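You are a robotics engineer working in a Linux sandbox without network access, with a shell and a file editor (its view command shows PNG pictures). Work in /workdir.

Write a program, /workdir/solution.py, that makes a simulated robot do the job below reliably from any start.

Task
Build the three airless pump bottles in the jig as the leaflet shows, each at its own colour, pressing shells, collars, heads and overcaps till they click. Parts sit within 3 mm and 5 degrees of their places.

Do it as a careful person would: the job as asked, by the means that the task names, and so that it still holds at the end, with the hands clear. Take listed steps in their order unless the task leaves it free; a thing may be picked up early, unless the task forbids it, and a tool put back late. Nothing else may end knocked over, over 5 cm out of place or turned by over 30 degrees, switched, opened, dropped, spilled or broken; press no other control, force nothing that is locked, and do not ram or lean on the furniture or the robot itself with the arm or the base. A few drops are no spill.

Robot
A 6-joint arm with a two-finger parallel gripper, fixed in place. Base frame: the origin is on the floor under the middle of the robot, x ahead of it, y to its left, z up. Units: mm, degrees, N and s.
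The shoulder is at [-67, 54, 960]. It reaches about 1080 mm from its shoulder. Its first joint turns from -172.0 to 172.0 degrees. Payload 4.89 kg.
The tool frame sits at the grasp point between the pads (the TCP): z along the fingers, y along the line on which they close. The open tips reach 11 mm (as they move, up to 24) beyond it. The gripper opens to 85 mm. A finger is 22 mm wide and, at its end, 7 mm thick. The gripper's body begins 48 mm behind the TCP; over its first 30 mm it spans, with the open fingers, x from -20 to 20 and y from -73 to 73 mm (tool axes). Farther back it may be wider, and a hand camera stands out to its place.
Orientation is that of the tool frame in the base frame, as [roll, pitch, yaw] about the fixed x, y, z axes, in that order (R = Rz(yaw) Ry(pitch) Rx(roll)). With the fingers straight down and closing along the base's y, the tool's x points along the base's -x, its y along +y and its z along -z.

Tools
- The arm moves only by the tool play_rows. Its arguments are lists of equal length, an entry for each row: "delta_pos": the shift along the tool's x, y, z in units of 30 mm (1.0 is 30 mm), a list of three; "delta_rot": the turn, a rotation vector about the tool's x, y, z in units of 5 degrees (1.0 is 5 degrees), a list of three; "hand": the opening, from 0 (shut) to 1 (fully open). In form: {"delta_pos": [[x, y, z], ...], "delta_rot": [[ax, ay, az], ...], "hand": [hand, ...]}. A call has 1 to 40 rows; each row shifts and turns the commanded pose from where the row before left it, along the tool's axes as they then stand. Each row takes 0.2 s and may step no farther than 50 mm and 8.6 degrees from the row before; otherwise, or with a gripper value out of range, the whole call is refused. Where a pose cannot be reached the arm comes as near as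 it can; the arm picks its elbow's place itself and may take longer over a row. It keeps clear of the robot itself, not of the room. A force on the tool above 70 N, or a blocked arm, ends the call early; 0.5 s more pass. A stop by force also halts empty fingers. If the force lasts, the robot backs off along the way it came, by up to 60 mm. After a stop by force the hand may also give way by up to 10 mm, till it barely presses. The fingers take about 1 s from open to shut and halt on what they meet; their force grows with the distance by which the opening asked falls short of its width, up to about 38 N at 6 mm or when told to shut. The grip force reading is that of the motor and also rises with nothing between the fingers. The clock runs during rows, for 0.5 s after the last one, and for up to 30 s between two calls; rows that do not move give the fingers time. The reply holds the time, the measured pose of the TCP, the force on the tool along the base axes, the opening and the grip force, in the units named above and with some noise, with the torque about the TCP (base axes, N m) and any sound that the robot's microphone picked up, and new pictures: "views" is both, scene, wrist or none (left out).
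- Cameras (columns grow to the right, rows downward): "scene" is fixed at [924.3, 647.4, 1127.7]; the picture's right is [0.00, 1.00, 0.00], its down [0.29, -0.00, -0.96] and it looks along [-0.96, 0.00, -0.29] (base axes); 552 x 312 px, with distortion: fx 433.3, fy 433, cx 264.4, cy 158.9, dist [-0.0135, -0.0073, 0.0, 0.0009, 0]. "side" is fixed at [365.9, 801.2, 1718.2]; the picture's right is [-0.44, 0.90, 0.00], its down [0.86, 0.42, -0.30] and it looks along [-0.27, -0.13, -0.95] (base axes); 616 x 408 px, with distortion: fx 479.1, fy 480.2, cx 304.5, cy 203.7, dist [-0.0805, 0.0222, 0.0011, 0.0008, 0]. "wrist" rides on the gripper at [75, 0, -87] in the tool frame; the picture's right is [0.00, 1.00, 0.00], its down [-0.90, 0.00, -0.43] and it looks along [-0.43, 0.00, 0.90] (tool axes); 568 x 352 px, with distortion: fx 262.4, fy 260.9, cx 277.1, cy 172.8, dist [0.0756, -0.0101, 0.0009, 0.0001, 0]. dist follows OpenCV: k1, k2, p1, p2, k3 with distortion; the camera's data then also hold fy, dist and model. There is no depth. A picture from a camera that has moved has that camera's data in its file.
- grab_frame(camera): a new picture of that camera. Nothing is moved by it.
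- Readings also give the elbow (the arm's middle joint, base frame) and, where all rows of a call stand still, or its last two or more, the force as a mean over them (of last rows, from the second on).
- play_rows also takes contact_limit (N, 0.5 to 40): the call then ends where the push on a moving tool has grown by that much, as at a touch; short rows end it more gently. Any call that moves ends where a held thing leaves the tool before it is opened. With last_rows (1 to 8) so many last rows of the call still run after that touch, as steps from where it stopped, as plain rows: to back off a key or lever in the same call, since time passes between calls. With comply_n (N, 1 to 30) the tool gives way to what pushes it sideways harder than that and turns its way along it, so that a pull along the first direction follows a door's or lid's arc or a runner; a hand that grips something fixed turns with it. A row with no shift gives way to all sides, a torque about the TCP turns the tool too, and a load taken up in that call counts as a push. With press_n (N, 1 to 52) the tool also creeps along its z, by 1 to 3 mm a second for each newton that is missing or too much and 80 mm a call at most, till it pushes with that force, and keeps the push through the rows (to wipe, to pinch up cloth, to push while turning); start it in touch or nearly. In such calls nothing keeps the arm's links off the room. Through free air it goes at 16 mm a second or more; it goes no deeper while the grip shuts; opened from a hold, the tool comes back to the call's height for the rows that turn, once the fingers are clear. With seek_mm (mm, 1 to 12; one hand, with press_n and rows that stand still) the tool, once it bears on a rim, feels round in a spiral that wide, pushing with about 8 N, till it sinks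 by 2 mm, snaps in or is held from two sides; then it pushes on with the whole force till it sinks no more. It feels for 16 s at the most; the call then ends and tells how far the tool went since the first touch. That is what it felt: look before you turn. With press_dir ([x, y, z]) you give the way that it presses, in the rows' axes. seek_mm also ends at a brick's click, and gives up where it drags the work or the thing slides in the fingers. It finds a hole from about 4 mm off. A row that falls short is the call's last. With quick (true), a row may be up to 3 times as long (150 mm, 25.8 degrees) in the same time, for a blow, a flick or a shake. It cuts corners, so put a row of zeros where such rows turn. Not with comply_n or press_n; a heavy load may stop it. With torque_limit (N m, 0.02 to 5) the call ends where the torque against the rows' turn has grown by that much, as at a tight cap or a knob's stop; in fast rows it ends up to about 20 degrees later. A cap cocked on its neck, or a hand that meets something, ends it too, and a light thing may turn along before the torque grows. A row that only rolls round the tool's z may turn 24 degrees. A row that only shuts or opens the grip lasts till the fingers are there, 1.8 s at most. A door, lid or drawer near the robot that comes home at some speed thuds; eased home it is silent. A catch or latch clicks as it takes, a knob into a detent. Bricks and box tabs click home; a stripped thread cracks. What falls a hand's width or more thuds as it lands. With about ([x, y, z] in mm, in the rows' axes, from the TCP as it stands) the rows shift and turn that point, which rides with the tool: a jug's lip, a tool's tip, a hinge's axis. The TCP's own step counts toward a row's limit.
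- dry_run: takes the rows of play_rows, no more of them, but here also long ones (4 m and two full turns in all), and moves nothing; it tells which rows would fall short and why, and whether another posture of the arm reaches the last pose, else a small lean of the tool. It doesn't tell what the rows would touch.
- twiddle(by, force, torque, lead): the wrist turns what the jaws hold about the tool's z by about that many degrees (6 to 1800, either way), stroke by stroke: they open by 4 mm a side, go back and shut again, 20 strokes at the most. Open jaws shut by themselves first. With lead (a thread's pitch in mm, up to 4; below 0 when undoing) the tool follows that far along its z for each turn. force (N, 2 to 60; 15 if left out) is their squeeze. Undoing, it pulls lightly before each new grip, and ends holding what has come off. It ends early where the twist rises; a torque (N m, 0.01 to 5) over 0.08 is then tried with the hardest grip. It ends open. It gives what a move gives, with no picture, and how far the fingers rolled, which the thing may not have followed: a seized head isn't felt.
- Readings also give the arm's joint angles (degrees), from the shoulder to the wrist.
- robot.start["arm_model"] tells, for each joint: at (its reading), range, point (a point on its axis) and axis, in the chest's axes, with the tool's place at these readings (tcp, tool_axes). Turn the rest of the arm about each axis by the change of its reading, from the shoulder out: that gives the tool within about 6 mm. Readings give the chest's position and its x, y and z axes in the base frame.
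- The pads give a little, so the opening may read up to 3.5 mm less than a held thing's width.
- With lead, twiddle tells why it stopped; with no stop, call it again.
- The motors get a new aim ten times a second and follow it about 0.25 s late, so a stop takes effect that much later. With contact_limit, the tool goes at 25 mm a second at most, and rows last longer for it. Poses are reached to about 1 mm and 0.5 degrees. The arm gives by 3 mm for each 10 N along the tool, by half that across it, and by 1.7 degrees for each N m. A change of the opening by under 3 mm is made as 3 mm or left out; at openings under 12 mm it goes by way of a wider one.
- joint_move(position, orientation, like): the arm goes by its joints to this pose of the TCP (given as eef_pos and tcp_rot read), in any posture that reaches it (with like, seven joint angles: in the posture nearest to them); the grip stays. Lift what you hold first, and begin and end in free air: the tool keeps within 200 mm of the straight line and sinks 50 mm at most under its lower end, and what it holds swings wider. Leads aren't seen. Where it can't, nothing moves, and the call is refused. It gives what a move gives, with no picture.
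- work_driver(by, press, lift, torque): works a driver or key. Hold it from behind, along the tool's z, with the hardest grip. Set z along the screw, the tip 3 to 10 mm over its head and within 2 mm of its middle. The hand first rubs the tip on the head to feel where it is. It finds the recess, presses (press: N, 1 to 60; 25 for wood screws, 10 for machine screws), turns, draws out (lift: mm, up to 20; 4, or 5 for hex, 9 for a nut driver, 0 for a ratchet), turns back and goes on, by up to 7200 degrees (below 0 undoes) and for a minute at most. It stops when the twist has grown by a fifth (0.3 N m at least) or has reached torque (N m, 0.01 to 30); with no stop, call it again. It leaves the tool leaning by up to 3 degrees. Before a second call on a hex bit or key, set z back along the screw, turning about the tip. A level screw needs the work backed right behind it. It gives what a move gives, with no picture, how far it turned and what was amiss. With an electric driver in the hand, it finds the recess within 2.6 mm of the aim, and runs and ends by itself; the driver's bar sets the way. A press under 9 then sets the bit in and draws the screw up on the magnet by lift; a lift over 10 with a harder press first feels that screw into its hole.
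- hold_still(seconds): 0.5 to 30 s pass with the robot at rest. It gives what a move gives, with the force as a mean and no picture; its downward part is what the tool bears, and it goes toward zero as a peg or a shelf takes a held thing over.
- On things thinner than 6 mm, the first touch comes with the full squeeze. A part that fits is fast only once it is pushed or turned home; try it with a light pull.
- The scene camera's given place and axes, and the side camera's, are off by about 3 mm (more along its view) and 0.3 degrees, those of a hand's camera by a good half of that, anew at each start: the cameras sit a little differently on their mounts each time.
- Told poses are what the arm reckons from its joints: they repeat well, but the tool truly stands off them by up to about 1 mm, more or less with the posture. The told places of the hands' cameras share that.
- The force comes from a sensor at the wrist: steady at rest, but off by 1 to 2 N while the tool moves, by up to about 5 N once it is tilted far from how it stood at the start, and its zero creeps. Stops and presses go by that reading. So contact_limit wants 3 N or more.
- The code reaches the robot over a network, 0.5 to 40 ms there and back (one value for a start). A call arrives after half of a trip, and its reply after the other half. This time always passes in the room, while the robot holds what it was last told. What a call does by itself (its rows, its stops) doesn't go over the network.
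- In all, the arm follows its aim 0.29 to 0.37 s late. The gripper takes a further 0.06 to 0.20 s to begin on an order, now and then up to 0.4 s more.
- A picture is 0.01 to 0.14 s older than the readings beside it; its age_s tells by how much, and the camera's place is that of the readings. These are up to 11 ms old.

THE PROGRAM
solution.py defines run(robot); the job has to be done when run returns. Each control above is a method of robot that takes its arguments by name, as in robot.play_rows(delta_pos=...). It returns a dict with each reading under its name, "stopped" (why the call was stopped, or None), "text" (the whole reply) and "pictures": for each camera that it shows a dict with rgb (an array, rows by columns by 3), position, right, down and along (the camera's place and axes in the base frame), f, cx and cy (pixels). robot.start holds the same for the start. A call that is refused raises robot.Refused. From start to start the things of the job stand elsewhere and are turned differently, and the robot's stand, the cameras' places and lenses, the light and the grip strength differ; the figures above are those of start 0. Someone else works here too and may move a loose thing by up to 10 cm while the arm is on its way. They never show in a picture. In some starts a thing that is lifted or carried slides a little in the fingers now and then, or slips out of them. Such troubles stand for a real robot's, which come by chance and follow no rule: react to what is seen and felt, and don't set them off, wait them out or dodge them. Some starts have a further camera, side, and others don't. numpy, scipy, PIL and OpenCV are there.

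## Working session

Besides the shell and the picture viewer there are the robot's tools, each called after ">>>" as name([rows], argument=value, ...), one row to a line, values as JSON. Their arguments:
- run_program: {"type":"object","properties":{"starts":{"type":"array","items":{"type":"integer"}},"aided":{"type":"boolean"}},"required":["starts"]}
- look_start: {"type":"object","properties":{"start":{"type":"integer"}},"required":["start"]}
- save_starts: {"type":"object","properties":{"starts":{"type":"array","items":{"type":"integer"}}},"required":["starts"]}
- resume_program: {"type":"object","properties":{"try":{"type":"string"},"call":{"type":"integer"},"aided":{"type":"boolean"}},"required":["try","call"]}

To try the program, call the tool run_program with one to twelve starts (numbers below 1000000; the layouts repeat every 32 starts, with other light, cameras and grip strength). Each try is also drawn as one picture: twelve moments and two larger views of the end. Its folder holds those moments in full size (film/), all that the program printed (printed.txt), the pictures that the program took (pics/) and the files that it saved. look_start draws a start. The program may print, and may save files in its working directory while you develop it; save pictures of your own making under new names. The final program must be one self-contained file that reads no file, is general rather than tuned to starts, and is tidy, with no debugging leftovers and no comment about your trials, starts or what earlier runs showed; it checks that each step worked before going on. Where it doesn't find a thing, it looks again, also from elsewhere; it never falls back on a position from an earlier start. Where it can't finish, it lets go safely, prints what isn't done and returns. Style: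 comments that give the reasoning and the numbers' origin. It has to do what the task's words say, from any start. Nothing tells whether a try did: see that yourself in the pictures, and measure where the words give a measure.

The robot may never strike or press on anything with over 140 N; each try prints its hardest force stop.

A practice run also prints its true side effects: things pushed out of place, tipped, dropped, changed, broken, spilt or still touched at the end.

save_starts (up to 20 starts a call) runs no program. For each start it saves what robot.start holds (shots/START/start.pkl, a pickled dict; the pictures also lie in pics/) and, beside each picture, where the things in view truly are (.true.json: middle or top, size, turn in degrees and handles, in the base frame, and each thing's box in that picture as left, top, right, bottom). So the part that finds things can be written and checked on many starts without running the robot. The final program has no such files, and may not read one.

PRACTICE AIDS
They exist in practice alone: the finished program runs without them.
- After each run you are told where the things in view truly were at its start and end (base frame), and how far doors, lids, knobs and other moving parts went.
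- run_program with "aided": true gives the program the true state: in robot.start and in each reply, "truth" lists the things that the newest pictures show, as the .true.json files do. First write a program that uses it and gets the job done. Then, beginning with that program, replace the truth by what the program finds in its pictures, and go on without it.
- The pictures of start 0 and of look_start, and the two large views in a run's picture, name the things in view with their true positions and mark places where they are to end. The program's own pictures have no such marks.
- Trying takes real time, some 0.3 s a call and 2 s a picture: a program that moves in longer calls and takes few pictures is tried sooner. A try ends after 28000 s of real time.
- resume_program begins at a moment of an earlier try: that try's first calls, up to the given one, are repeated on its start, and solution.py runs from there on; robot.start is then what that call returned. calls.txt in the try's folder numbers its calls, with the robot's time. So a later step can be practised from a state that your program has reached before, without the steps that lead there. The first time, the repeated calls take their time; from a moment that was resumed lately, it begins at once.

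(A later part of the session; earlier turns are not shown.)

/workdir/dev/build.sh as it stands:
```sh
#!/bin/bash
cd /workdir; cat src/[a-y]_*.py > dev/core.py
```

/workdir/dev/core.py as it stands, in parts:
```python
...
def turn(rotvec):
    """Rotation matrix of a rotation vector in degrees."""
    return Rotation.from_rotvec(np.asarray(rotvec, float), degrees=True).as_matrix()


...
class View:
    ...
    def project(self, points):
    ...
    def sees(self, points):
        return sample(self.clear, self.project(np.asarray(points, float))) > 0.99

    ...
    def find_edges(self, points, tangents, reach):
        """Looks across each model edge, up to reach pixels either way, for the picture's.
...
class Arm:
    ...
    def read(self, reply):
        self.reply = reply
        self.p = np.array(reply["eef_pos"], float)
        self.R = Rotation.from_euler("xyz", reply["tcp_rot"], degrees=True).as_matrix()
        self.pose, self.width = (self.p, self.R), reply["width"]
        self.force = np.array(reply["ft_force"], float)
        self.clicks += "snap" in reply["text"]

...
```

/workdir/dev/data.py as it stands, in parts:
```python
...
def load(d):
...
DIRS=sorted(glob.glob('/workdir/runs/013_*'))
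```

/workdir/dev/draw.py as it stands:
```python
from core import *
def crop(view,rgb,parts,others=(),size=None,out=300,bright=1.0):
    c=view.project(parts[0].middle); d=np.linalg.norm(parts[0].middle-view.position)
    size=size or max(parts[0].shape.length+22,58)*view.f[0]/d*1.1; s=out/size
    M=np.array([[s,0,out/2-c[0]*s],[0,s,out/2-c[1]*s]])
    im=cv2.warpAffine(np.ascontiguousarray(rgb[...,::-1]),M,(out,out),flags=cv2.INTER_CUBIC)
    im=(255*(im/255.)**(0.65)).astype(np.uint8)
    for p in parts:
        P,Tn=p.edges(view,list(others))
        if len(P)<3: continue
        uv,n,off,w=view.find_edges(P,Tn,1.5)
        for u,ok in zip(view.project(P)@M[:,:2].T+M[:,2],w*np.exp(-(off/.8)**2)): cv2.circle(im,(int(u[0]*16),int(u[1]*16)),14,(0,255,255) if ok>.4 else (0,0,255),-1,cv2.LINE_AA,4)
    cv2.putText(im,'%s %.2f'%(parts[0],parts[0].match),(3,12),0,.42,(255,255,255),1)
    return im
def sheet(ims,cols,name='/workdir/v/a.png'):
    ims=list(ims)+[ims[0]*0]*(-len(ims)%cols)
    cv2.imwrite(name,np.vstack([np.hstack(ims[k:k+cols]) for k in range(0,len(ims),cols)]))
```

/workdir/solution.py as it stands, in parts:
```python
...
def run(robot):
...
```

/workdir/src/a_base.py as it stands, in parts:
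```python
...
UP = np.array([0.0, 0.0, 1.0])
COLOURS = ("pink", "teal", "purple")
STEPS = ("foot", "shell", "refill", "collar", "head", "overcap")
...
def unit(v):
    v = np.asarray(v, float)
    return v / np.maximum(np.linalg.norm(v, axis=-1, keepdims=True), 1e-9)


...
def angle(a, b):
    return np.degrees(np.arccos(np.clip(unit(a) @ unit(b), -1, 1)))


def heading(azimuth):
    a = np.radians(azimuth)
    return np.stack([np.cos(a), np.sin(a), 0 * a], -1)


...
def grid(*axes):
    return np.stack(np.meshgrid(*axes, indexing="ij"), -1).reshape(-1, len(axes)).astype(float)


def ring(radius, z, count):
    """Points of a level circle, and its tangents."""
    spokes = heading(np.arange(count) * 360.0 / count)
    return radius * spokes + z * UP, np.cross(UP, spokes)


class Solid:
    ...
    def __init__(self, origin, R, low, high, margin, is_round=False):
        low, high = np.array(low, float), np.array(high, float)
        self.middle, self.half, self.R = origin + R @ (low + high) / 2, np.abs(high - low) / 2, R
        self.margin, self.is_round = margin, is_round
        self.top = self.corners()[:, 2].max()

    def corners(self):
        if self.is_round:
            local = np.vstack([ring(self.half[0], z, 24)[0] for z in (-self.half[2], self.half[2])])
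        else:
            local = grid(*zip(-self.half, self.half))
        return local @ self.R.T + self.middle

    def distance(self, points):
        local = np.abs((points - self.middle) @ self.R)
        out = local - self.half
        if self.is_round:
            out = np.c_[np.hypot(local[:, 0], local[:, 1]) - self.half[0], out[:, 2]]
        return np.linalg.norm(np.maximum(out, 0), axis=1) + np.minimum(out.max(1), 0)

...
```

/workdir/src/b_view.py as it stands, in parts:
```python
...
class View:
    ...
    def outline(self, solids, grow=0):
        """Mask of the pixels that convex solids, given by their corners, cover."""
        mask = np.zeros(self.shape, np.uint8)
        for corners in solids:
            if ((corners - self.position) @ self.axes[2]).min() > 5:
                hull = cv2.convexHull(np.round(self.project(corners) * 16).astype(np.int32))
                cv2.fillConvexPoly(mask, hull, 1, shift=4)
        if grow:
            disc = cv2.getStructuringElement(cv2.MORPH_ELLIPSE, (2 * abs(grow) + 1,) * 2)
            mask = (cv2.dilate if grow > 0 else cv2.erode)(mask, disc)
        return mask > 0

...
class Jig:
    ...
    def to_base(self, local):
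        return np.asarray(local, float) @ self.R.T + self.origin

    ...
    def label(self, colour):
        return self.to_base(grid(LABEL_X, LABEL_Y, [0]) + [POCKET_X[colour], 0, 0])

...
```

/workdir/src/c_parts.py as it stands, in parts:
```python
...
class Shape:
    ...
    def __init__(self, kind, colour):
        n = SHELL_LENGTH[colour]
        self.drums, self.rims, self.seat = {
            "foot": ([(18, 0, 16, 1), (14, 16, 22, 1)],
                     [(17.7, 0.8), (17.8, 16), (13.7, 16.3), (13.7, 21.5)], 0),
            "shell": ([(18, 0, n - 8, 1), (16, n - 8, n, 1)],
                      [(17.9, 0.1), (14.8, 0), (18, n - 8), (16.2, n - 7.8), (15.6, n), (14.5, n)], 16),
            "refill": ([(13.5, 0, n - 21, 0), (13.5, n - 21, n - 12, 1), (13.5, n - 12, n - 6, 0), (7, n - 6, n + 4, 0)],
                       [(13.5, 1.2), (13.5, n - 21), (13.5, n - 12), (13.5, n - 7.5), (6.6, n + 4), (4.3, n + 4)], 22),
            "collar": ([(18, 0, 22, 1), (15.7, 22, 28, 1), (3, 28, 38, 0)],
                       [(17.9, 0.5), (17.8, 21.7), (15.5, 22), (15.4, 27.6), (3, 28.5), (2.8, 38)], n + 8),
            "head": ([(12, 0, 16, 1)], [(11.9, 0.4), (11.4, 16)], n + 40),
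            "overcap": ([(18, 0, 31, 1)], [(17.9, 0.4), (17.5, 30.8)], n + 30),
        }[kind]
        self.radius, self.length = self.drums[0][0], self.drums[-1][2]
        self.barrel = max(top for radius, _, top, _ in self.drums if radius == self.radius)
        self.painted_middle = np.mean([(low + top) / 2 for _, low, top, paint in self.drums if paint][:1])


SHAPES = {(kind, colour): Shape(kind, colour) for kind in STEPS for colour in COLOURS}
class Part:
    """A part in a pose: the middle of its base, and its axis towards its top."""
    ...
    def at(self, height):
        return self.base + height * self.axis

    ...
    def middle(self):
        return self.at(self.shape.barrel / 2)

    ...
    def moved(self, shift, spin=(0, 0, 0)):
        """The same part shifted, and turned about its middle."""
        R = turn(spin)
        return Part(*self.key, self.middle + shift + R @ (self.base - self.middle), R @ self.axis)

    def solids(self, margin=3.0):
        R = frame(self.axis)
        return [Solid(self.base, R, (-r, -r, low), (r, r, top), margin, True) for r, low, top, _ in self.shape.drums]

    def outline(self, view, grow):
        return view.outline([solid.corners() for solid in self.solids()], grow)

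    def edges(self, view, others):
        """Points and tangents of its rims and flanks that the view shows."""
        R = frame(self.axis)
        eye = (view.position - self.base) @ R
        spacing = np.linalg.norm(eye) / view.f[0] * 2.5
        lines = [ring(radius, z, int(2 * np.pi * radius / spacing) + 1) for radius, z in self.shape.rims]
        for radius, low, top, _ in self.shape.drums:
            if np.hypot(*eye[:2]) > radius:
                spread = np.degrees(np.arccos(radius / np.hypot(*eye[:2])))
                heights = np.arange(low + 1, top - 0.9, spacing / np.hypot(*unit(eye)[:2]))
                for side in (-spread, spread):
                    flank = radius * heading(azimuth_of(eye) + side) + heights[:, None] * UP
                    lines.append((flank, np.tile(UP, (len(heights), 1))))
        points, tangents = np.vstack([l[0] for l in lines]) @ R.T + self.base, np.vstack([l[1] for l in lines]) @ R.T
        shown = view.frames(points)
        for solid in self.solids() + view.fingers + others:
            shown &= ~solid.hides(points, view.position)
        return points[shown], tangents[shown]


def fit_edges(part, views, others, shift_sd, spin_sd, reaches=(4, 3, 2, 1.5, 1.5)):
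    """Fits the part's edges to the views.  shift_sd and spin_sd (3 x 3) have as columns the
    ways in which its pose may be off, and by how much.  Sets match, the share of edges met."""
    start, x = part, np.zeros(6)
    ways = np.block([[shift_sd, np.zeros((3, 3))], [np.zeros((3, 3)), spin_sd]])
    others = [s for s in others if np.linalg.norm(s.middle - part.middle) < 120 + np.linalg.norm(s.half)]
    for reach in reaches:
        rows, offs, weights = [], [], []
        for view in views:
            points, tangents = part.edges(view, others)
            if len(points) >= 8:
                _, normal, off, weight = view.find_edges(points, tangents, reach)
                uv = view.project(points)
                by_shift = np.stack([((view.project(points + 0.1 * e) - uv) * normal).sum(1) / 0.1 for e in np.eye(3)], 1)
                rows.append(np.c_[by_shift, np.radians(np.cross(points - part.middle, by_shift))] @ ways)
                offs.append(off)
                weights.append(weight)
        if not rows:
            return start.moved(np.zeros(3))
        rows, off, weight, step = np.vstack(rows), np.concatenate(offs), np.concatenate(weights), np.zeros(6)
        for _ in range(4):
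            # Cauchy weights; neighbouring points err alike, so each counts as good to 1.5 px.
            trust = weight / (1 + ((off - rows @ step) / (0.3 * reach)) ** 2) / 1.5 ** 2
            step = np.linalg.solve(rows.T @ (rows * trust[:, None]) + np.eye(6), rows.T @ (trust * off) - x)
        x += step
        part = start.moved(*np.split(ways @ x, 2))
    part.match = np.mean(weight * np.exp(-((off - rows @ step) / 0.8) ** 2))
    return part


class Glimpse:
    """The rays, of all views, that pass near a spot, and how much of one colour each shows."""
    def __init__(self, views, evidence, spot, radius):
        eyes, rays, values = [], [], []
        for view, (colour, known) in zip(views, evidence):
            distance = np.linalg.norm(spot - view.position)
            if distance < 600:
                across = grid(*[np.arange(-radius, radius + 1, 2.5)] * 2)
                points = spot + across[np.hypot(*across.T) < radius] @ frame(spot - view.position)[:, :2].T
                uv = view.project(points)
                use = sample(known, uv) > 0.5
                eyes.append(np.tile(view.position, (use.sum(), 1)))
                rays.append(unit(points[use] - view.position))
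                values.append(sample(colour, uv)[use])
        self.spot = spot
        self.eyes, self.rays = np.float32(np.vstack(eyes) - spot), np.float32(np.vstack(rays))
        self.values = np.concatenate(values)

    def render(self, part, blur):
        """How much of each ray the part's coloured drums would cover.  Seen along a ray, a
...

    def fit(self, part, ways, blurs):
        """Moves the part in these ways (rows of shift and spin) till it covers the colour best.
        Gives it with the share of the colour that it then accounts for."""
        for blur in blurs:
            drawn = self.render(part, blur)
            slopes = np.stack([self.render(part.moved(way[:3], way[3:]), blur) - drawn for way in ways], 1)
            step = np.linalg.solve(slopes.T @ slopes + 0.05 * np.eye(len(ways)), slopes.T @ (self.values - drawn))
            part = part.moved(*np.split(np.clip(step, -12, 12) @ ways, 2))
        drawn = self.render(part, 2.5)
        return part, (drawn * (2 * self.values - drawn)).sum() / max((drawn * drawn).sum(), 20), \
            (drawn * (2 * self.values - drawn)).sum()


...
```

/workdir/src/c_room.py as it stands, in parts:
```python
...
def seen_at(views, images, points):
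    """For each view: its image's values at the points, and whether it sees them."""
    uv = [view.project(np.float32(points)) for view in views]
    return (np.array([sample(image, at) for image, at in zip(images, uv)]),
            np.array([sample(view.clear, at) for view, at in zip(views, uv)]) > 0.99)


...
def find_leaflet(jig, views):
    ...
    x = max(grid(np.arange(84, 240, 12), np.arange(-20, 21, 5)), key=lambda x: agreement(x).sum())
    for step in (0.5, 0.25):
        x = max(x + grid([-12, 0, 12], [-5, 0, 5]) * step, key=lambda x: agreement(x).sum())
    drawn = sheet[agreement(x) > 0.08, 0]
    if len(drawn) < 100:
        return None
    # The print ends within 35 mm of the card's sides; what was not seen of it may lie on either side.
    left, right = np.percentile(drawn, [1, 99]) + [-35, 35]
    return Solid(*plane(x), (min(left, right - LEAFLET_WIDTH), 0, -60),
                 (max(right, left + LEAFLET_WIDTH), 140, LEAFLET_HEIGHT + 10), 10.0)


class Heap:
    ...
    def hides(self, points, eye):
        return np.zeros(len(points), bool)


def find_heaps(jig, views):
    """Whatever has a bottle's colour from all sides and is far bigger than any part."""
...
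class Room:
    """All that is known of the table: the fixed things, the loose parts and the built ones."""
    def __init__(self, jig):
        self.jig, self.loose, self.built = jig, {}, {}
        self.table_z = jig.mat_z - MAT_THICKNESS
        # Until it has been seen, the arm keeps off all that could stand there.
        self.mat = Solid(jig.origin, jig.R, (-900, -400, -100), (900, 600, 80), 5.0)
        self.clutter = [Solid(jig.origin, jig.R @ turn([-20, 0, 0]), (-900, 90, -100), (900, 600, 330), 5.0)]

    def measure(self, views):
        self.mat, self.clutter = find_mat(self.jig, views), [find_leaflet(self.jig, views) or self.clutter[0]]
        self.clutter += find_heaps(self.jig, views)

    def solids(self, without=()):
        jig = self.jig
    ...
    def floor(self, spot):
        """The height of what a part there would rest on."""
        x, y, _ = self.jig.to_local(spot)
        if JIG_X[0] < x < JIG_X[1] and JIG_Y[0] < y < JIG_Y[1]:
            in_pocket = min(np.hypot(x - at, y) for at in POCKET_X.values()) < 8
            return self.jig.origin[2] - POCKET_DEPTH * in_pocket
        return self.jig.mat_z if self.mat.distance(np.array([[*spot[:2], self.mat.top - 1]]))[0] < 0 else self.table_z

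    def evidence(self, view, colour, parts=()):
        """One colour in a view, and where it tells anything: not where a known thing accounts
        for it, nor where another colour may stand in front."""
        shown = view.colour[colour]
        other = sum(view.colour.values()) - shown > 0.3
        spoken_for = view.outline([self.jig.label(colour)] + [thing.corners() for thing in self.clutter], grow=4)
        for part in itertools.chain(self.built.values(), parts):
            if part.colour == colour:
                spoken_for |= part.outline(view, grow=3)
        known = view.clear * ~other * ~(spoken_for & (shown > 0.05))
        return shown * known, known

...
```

```bash
cd /workdir; python3 - <<'E'
s=open('src/a_base.py').read()
s=s.replace('''        self.top = self.corners()[:, 2].max()
''','''        self.top = self.middle[2] + np.abs(R[2]) @ self.half
''').replace('''        if self.is_round:
            local = np.vstack([ring(self.half[0], z, 24)[0] for z in (-self.half[2], self.half[2])])
        else:
            local = grid(*zip(-self.half, self.half))
''','''        """Points that span it; so many for a large box that a picture of a bit of it holds some."""
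        if self.is_round:
            local = np.vstack([ring(self.half[0], z, 24)[0] for z in (-self.half[2], self.half[2])])
        else:
            local = grid(*[np.linspace(-half, half, 2 + int(half / 10)) for half in self.half])
''')
open('src/a_base.py','w').write(s)
s=open('src/b_view.py').read()
s=s.replace('''            if ((corners - self.position) @ self.axes[2]).min() > 5:
''','''            local = (corners - self.position) @ self.axes.T
            corners = corners[np.abs(local[:, :2]).max(1) < 1.6 * local[:, 2]]
            if len(corners):
''')
open('src/b_view.py','w').write(s)

s=open('src/c_parts.py').read()
a=s.index("    def fit(self, part, ways, blurs):")
s=s[:a]+'''    def fit(self, part, blurs):
        """Slides a resting part, and turns a lying one, till it covers the colour best.  Gives it
        with its gain: the rays of that colour that it accounts for, less those it wrongly claims."""
        ways = np.diag([1, 1, 0, 0, 0, 3.0])[[0, 1] if part.axis[2] else [0, 1, 5]]
        for blur in blurs:
            drawn = self.render(part, blur)
            slopes = np.stack([self.render(part.moved(way[:3], way[3:]), blur) - drawn for way in ways], 1)
            step = np.linalg.solve(slopes.T @ slopes + 0.05 * np.eye(len(ways)), slopes.T @ (self.values - drawn))
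            part = part.moved(*np.split(np.clip(step, -12, 12) @ ways, 2))
        drawn = self.render(part, 2.5)
        return part, drawn @ (2 * self.values - drawn)
'''
s=s.replace("across = grid(*[np.arange(-radius, radius + 1, 2.5)] * 2)","across = grid(*[np.arange(-radius, radius + 1, 3.0)] * 2)")
open('src/c_parts.py','w').write(s)

s=open('src/c_room.py').read()
a=s.index("    def evidence(self")
s=s[:a]+'''    def rested(self, part):
        return part.moved(UP * (self.floor(part.middle) - part.lowest))

    def evidence(self, view, colour, parts):
        """One colour in a view, and where it tells anything: not where a known thing accounts
        for it, nor where another colour may stand in front."""
        shown = view.colour[colour]
        other = sum(view.colour.values()) - shown > 0.3
        spoken_for = view.outline([self.jig.label(colour)] + [thing.corners() for thing in self.clutter], grow=4)
        for part in itertools.chain(self.built.values(), parts):
            if part.colour == colour:
                spoken_for |= part.outline(view, grow=3)
        known = view.clear * ~other * ~(spoken_for & (shown > 0.05))
        return shown * known, known

    def refine(self, part, views):
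        """The pose near this one that fits the views' edges best.  A part is taken to rest flat,
        and a standing one to be upright, unless another pose fits clearly better."""
        others = self.solids(without=[part.key])[1:]
        lies, flat = abs(part.axis[2]) < 0.5, np.diag([3, 3, 0.7])
        axis = unit(part.axis * [1, 1, 0]) if lies else UP
        tried = []
        for way in (1, -1):
            if lies or way > 0 or part.kind not in ("refill", "collar"):
                start = self.rested(Part(*part.key, part.middle - way * axis * part.shape.barrel / 2, way * axis))
                tried.append((fit_edges(start, views, others, flat, np.diag([0.5, 0.5, 8])), 0 if lies or way > 0 else 0.12))
        best = max(tried, key=lambda entry: entry[0].match - entry[1])[0]
        # On the edge of the mat or the jig it may lean.
        around = best.middle + ring(best.shape.length / 2 if lies else best.shape.radius, 0, 8)[0]
        if best.match < 0.45 or len({self.floor(spot) for spot in around}) > 1:
            leans = [np.cross(UP, best.axis) * k for k in (-12, 12)] if lies else ring(20, 0, 8)[0]
            for start in [part] + [best.moved(UP * rise, lean) for lean in leans for rise in (-2, 3)]:
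                tried.append((fit_edges(start, views, others, np.eye(3) * 3, np.eye(3) * 6), 0.06))
        return max(tried, key=lambda entry: entry[0].match - entry[1])[0]

    def search(self, views, colour, kinds):
        """Finds these kinds of one colour, the other loose parts being where they are known to be.
        The spot where most views show the colour is taken first; every kind is tried there in
        every posture, and what the best of them covers is struck out.  In the end the kinds are
        dealt out to the spots, one to each."""
        places = self.jig.to_base(grid(np.arange(-600, 601, 8.0), np.arange(-320, 361, 8.0), np.arange(-16, 60, 14.0)))
        open_ = np.all([thing.distance(places) > 8 for thing in self.clutter], axis=0)
        spots, struck = [], list(self.loose.values())
        for _ in range(len(kinds) + 4):
            evidence = [self.evidence(view, colour, struck) for view in views]
            blurred, seen = seen_at(views, [cv2.GaussianBlur(np.dstack(pair), (0, 0), 6) for pair in evidence], places)
            # The root lets a refill's thin band count nearly as much as a whole part.
            near = np.abs(blurred[..., 0]) ** 0.25
            say = seen * np.where((near > 0.3) | (blurred[..., 1] > 0.95), 1, 0.3)
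            votes = (near * say).sum(0) / np.maximum(say.sum(0) + 1, 3.5) * open_
            if votes.max() < 0.22:
                break
            spot = places[votes.argmax()]
            open_ &= np.linalg.norm(places - spot, axis=1) > 22
            tried = self.try_kinds(views, evidence, colour, kinds, spot)
            best, merit = max(tried, key=lambda entry: entry[1])
            if merit > 0:
                spots.append(tried)
                struck.append(best)
        merits = np.array([[merit for _, merit in tried] for tried in spots]).reshape(-1, len(kinds))
        for row, column in zip(*linear_sum_assignment(np.sqrt(merits), maximize=True)):
            if merits[row, column] > 0:
                self.loose[kinds[column], colour] = spots[row][column][0]

    def try_kinds(self, views, evidence, colour, kinds, spot):
        """For each kind: its best pose near the spot, and its merit by colour and by edges."""
        glimpse, tried = Glimpse(views, evidence, spot, 52), []
        for kind in kinds:
            starts = [Part(kind, colour, spot - SHAPES[kind, colour].painted_middle * axis, axis)
                      for axis in [UP, *heading(np.arange(0, 360 if kind == "refill" else 180, 45.0))]]
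            rough = sorted((glimpse.fit(self.rested(part), (16, 10, 6)) for part in starts), key=lambda entry: -entry[1])
            tried.append([glimpse.fit(self.rested(part), (5, 3, 3)) for part, _ in rough[:4 if kind == "refill" else 2]])
        most = max(gain for poses in tried for _, gain in poses)
        results = []
        for poses in tried:
            fits = [(self.refine(part, views), gain) for part, gain in poses if gain > max(0.7 * most, 8)]
            merits = [(part, gain * part.match * (part.match > 0.3)) for part, gain in fits]
            results.append(max(merits, key=lambda entry: entry[1], default=(None, 0.0)))
        return results
'''
open('src/c_room.py','w').write(s)
E
bash dev/build.sh; cat > dev/t_parts.py <<'E'
from data import *
import time
def cmp(p,t):
    c=p.at(p.shape.length/2); return c-t['centre'], angle(p.axis,UP)-t['tilt']
if __name__=='__main__':
  for d in DIRS[int(sys.argv[1])::int(sys.argv[2])]:
    log,views,jig,err,T=load(d); t=time.time(); room=Room(jig); room.measure(views)
    for c in COLOURS: room.search(views,c,STEPS)
    t1=time.time()-t; out=[]; E=[];M=[]
    for k in SHAPES:
        if k not in room.loose: out.append('MISSING %s %s'%k); continue
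        q=room.loose[k]; M.append(q.match)
        if k in T:
            e,a=cmp(q,T[k]); E.append(np.linalg.norm(e))
            if np.linalg.norm(e)>2.5 or abs(a)>4 or q.match<.45: out.append('%s %s %.0f m %.2f'%(q,e,a,q.match))
        elif q.axis[2]<.99: out.append('%s axis %s'%(q,q.axis))
    print(d[-7:],'%.0fs'%t1,'med err %.1f'%np.median(E),'match',np.round(np.percentile(M,[0,50]),2).tolist(),*['\n    '+o for o in out],flush=True)
    pickle.dump(room,open(d+'/room2.pkl','wb'))
E
cat > dev/par.sh <<'E'
export OMP_NUM_THREADS=1 OPENBLAS_NUM_THREADS=1; cd /workdir/dev
python3 $1 0 2 > /tmp/a.txt 2>&1 &  python3 $1 1 2 > /tmp/b.txt 2>&1; wait; cat /tmp/a.txt /tmp/b.txt
E
bash dev/par.sh t_parts.py
```

```text
start33 56s med err 0.7 match [0.45, 0.73]
start36 69s med err 1.0 match [0.59, 0.7]
start43 58s med err 0.2 match [0.48, 0.75]
start52 64s med err 0.6 match [0.47, 0.66] 
    MISSING refill teal
start59 61s med err 0.8 match [0.35, 0.74] 
    purple foot [ 0.8  1.7 -3.2] 77 m 0.35
start34 65s med err 0.6 match [0.33, 0.65] 
    purple foot [ 0.3  3.1 -3.3] 78 m 0.33 
    pink shell [ 0.3 -0.4  0.4] -0 m 0.35
start41 59s med err 0.6 match [0.37, 0.59] 
    teal shell [-0.3  0.4  0.5] -1 m 0.37
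start48 52s med err 0.5 match [0.34, 0.73] 
    purple foot [ 1.  -2.1 -1.1] 79 m 0.34
start57 60s med err 1.3 match [0.44, 0.63] 
    purple refill [ 0.7 -1.1  0.6] -0 m 0.44
start61 58s med err 1.8 match [0.39, 0.65] 
    pink shell [ 1.3 -1.5  0.5] -1 m 0.39 
    teal shell [ 1.3 -0.8  1. ] -1 m 0.45
```

```bash
cd /workdir/dev; cat > /tmp/t.py <<'E'
import sys; sys.path.insert(0,'/workdir/dev')
from data import *
from draw import *
ims=[]
for s,k in ((34,('shell','pink')),(41,('shell','teal')),(61,('shell','pink')),(52,('refill','teal')),(34,('foot','purple'))):
    d='/workdir/runs/013_start%d'%s
    log,views,jig,err,T=load(d); room=pickle.load(open(d+'/room2.pkl','rb'))
    p=room.loose.get(k) or Part(*k,np.array(T[k]['centre'])*[1,1,0]+[0,0,748],UP)
    if k[0]=='foot': p=Part(*k,np.array(T[k]['centre'])*[1,1,0]+[0,0,748],UP)
    q=room.refine(p,views); print(k,q.match,q.axis,q.at(q.shape.length/2)-T[k]['centre'],T[k]['tilt'])
    vs=sorted([i for i,v in enumerate(views) if v.sees(q.middle[None])[0]],key=lambda i:np.linalg.norm(views[i].position-q.middle))
    ims+=[crop(views[i],log[i+1][1]['pictures']['wrist']['rgb'],[q],room.solids([k]),out=250) for i in (vs*6)[:6]]
sheet(ims,6)
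import cProfile,pstats
room.loose={}
cProfile.run("room.search(views,'pink',STEPS)",'/tmp/p'); pstats.Stats('/tmp/p').sort_stats('cumtime').print_stats(16)
E
OMP_NUM_THREADS=1 OPENBLAS_NUM_THREADS=1 python3 /tmp/t.py | cut -c1-140 | grep -v '^$'
```

```text
('shell', 'pink') 0.4711776283532785 [0.5 0.9 0.1] [0.5 0.1 0.2] 90
('shell', 'teal') 0.3666193407536047 [-0.6  0.8  0. ] [-0.3  0.4  0.4] 90
('shell', 'pink') 0.40265035733334126 [-0.4  0.9  0. ] [ 1.3 -1.5  0.5] 90
('refill', 'teal') 0.5061565080577987 [ 0. -0.  1.] [-0.1  0.5 -0.1] 0
('foot', 'purple') 0.5509158232518179 [ 0.3 -0.3  0.9] [-0.9  0.1 -0.4] 25
Thu Dec 31 21:03:42 2026    /tmp/p
         23241472 function calls (23234014 primitive calls) in 29.690 seconds
   Ordered by: cumulative time
   List reduced from 213 to 16 due to restriction <16>
   ncalls  tottime  percall  cumtime  percall filename:lineno(function)
        1    0.000    0.000   29.690   29.690 {built-in method builtins.exec}
        1    0.000    0.000   29.690   29.690 <string>:1(<module>)
        1    0.124    0.124   29.690   29.690 /workdir/dev/core.py:782(search)
        8    0.003    0.000   28.158    3.520 /workdir/dev/core.py:811(try_kinds)
       30    0.005    0.000   25.914    0.864 /workdir/dev/core.py:762(refine)
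      226    0.543    0.002   25.891    0.115 /workdir/dev/core.py:541(fit_edges)
    14690    1.322    0.000   18.988    0.001 /workdir/dev/core.py:521(edges)
   153010    3.509    0.000    7.383    0.000 /workdir/dev/core.py:123(hides)
   870880    4.073    0.000    4.073    0.000 {method 'reduce' of 'numpy.ufunc' objects}
    66985    0.494    0.000    3.861    0.000 /workdir/dev/core.py:92(ring)
     9378    0.968    0.000    3.701    0.000 /workdir/dev/core.py:303(find_edges)
    29930    0.262    0.000    3.457    0.000 /workdir/dev/core.py:73(frame)
    72183    2.425    0.000    3.413    0.000 /workdir/dev/core.py:268(project)
```

View /workdir/v/a.png

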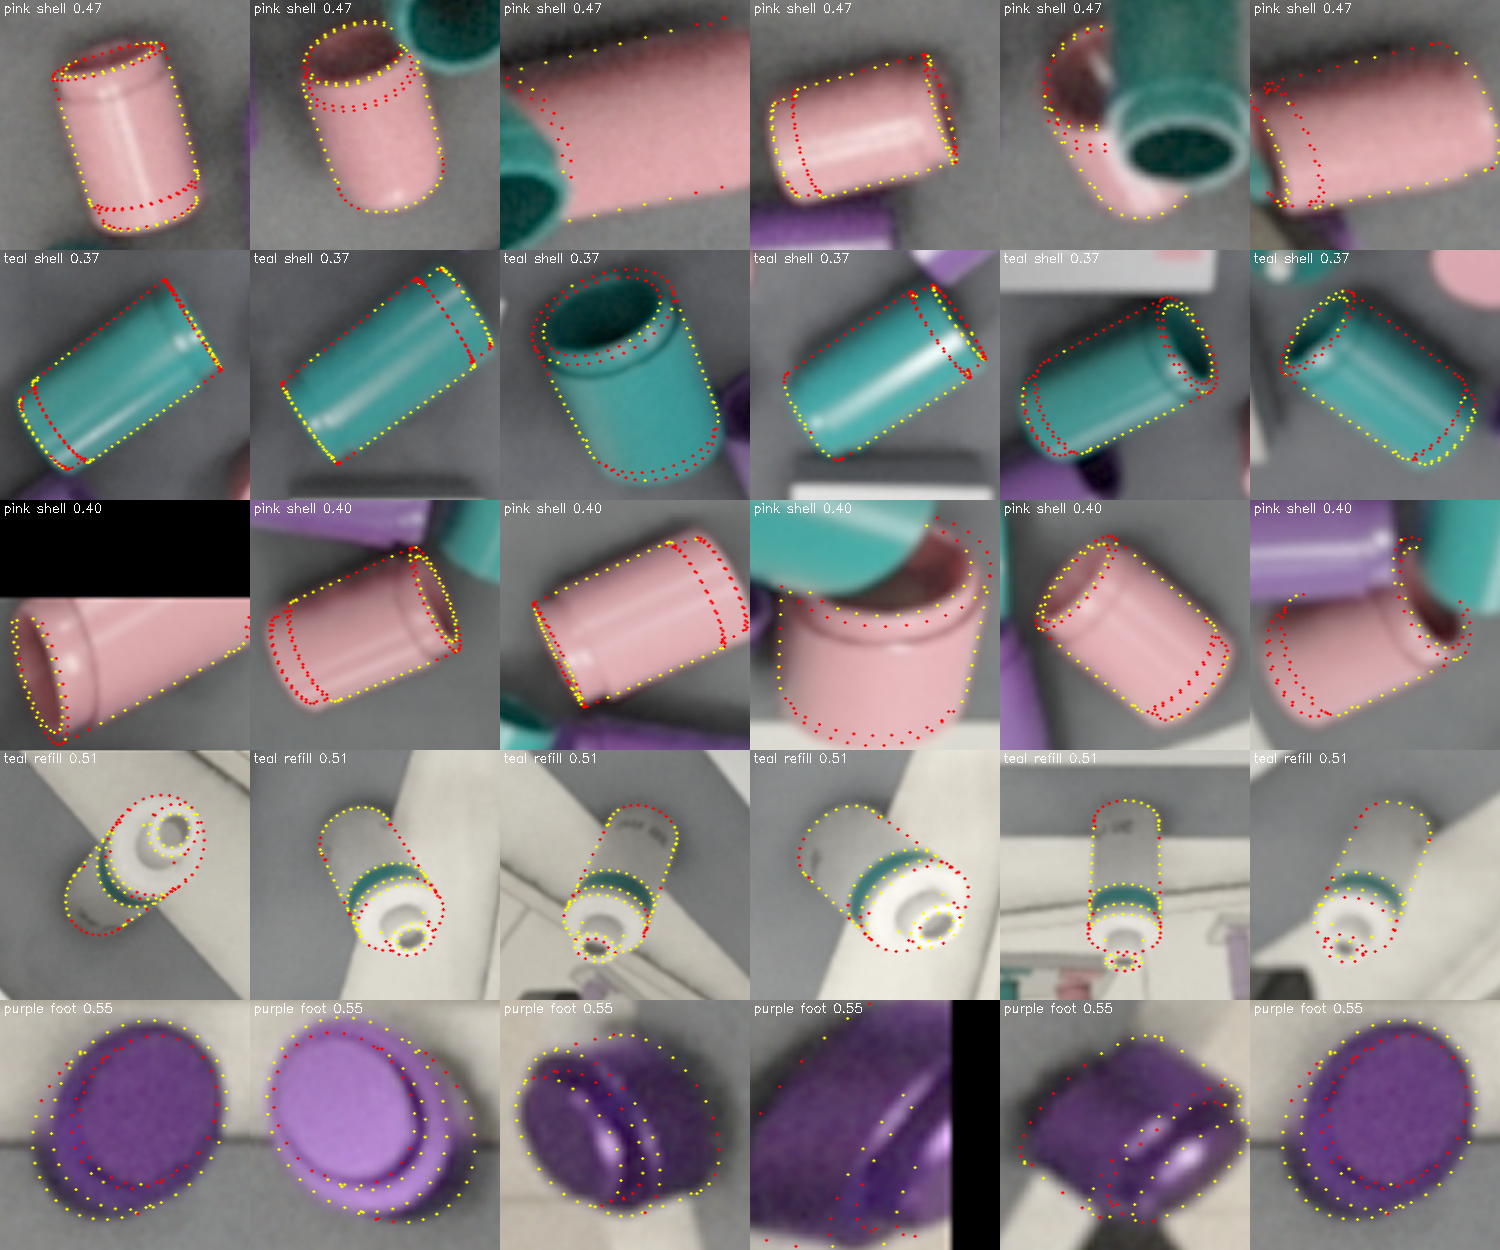

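```bash
cd /workdir; python3 - <<'E'
s=open('src/c_parts.py').read()
s=s.replace("        self.painted_middle = np.mean([(low + top) / 2 for _, low, top, paint in self.drums if paint][:1])","""        painted = [z for _, *ends, paint in self.drums if paint for z in ends]
        self.painted_middle = (min(painted) + max(painted)) / 2""")
s=s.replace("        return self.at(self.shape.barrel / 2)","        return self.at((self.shape.barrel + self.shape.length) / 4)")
s=s.replace('''        for solid in self.solids() + view.fingers + others:
            shown &= ~solid.hides(points, view.position)
''','''        sight, size = unit(self.middle - view.position), np.hypot(self.shape.length, 2 * self.shape.radius) / 2
        for solid in self.solids() + view.fingers + others:
            to_solid = solid.middle - view.position
            if to_solid @ to_solid - (to_solid @ sight) ** 2 < (size + np.linalg.norm(solid.half)) ** 2:
                shown &= ~solid.hides(points, view.position)
''')
a=s.index("    start, x = part, np.zeros(6)"); b=s.index("        if not rows:")
s=s[:a]+'''    start, x, R = part, np.zeros(6), np.eye(3)
    ways = np.block([[shift_sd, np.zeros((3, 3))], [np.zeros((3, 3)), spin_sd]])
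    for count, reach in enumerate(reaches):
        if count % 3 == 0:
            edges = [(view, (points - part.middle) @ R, tangents @ R) for view in views
                     for points, tangents in [part.edges(view, others)] if len(points) >= 8]
        rows, offs, weights = [], [], []
        for view, spokes, tangents in edges:
            spokes = spokes @ R.T
            _, normal, off, weight = view.find_edges(part.middle + spokes, tangents @ R.T, reach)
            uv = view.project(part.middle + spokes + 0.1 * np.eye(4, 3)[:, None])
            by_shift = ((uv[:3] - uv[3]) * normal).sum(2).T / 0.1
            rows.append(np.c_[by_shift, np.radians(np.cross(spokes, by_shift))] @ ways)
            offs.append(off)
            weights.append(weight)
'''+s[b:]
s=s.replace("        part = start.moved(*np.split(ways @ x, 2))\n","        shift, spin = np.split(ways @ x, 2)\n        part, R = start.moved(shift, spin), turn(spin)\n")
open('src/c_parts.py','w').write(s)

s=open('src/c_room.py').read()
s=s.replace("LEAFLET_WIDTH), 0, -60)","LEAFLET_WIDTH), 0, 0)")
s=s.replace('''        spoken_for = view.outline([self.jig.label(colour)] + [thing.corners() for thing in self.clutter], grow=4)
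''','''        spoken_for = view.outline([self.jig.label(colour)] + self.backdrop, grow=4)
''').replace('''        self.clutter += find_heaps(self.jig, views)
''','''        self.clutter += find_heaps(self.jig, views)
        self.backdrop = [points[points[:, 2] > self.table_z - 1] for points in (thing.corners() for thing in self.clutter)]
''').replace('''(900, 600, 330), 5.0)]
''','''(900, 600, 330), 5.0)]
        self.backdrop = []
''')
a=s.index("        others = self.solids(without=[part.key])[1:]"); b=s.index("    def search(")
s=s[:a]+'''        views = sorted((view for view in views if view.sees(part.middle[None])[0]),
                       key=lambda view: np.linalg.norm(view.position - part.middle))[:7]
        others = self.solids(without=[part.key])[1:]
        lies, pivot = abs(part.axis[2]) < 0.5, part.shape.painted_middle
        axis = unit(part.axis * [1, 1, 0]) if lies else UP
        tried = []
        for way in (1, -1):
            if lies or way > 0 or part.kind not in ("refill", "collar"):
                start = self.rested(Part(*part.key, part.at(pivot) - way * pivot * axis, way * axis))
                fitted = fit_edges(start, views, others, np.diag([3, 3, 0.7]), np.diag([0.5, 0.5, 8]))
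                tried.append((fitted, 0 if lies or way > 0 else 0.1))
        best = max(tried, key=lambda entry: entry[0].match - entry[1])[0]
        # On the edge of the mat or the jig, or on another part, it may lean.
        around = best.middle + ring(best.shape.length / 2 if lies else best.shape.radius, 0, 8)[0]
        if 0.2 < best.match < 0.45 or len({self.floor(spot) for spot in around}) > 1:
            free = others, np.eye(3) * 3, np.eye(3) * 6
            leans = [np.cross(UP, best.axis) * k for k in (-12, 12)] if lies else ring(20, 0, 6)[0]
            starts = [fit_edges(start, views[:4], *free, (4, 3, 2))
                      for start in [part] + [best.moved(np.zeros(3), lean) for lean in leans]]
            tried.append((fit_edges(max(starts, key=lambda start: start.match), views, *free), 0.06))
        return max(tried, key=lambda entry: entry[0].match - entry[1])[0]

'''+s[b:]
s=s.replace('''            starts = [Part(kind, colour, spot - SHAPES[kind, colour].painted_middle * axis, axis)
                      for axis in [UP, *heading(np.arange(0, 360 if kind == "refill" else 180, 45.0))]]
            rough = sorted((glimpse.fit(self.rested(part), (16, 10, 6)) for part in starts), key=lambda entry: -entry[1])
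            tried.append([glimpse.fit(self.rested(part), (5, 3, 3)) for part, _ in rough[:4 if kind == "refill" else 2]])
''','''            starts = [Part(kind, colour, spot - SHAPES[kind, colour].painted_middle * axis, axis)
                      for axis in [UP, *heading(np.arange(0, 180, 45.0))]]
            standing, *lying = [glimpse.fit(self.rested(part), (16, 10, 6)) for part in starts]
            rough = standing, max(lying, key=lambda entry: entry[1])
            tried.append([glimpse.fit(self.rested(part), (5, 3, 3)) for part, _ in rough])
''')
open('src/c_room.py','w').write(s)
E
bash dev/build.sh; sed -i 's/^    t1=time.time()-t; out/    for k in list(room.loose): room.loose[k]=room.refine(room.loose[k],views)\n    t1=time.time()-t; out/' dev/t_parts.py; bash dev/par.sh t_parts.py
```

```text
start33 17s med err 0.7 match [0.62, 0.74]
start36 17s med err 1.0 match [0.42, 0.69] 
    purple shell [ 7.4 -3.4 -0.1] 0 m 0.42
start43 16s med err 0.2 match [0.58, 0.75]
start52 16s med err 0.6 match [0.51, 0.65]
start59 15s med err 0.9 match [0.62, 0.74] 
    purple foot [-1.8  0.4 -3.7] 127 m 0.65
start34 15s med err 0.8 match [0.49, 0.66] 
    purple foot [-2.3  1.6 -5.2] 131 m 0.64
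start41 17s med err 0.6 match [0.5, 0.59] 
    pink overcap [ 0.2 -0.5  0.5] 180 m 0.82
start48 17s med err 0.5 match [0.6, 0.75]
start57 18s med err 1.3 match [0.47, 0.64] 
    pink overcap [ 0.7 -0.5  0.6] 180 m 0.84
start61 16s med err 1.8 match [0.57, 0.64] 
    pink overcap [ 1.3 -1.1  0.7] 180 m 0.86
```

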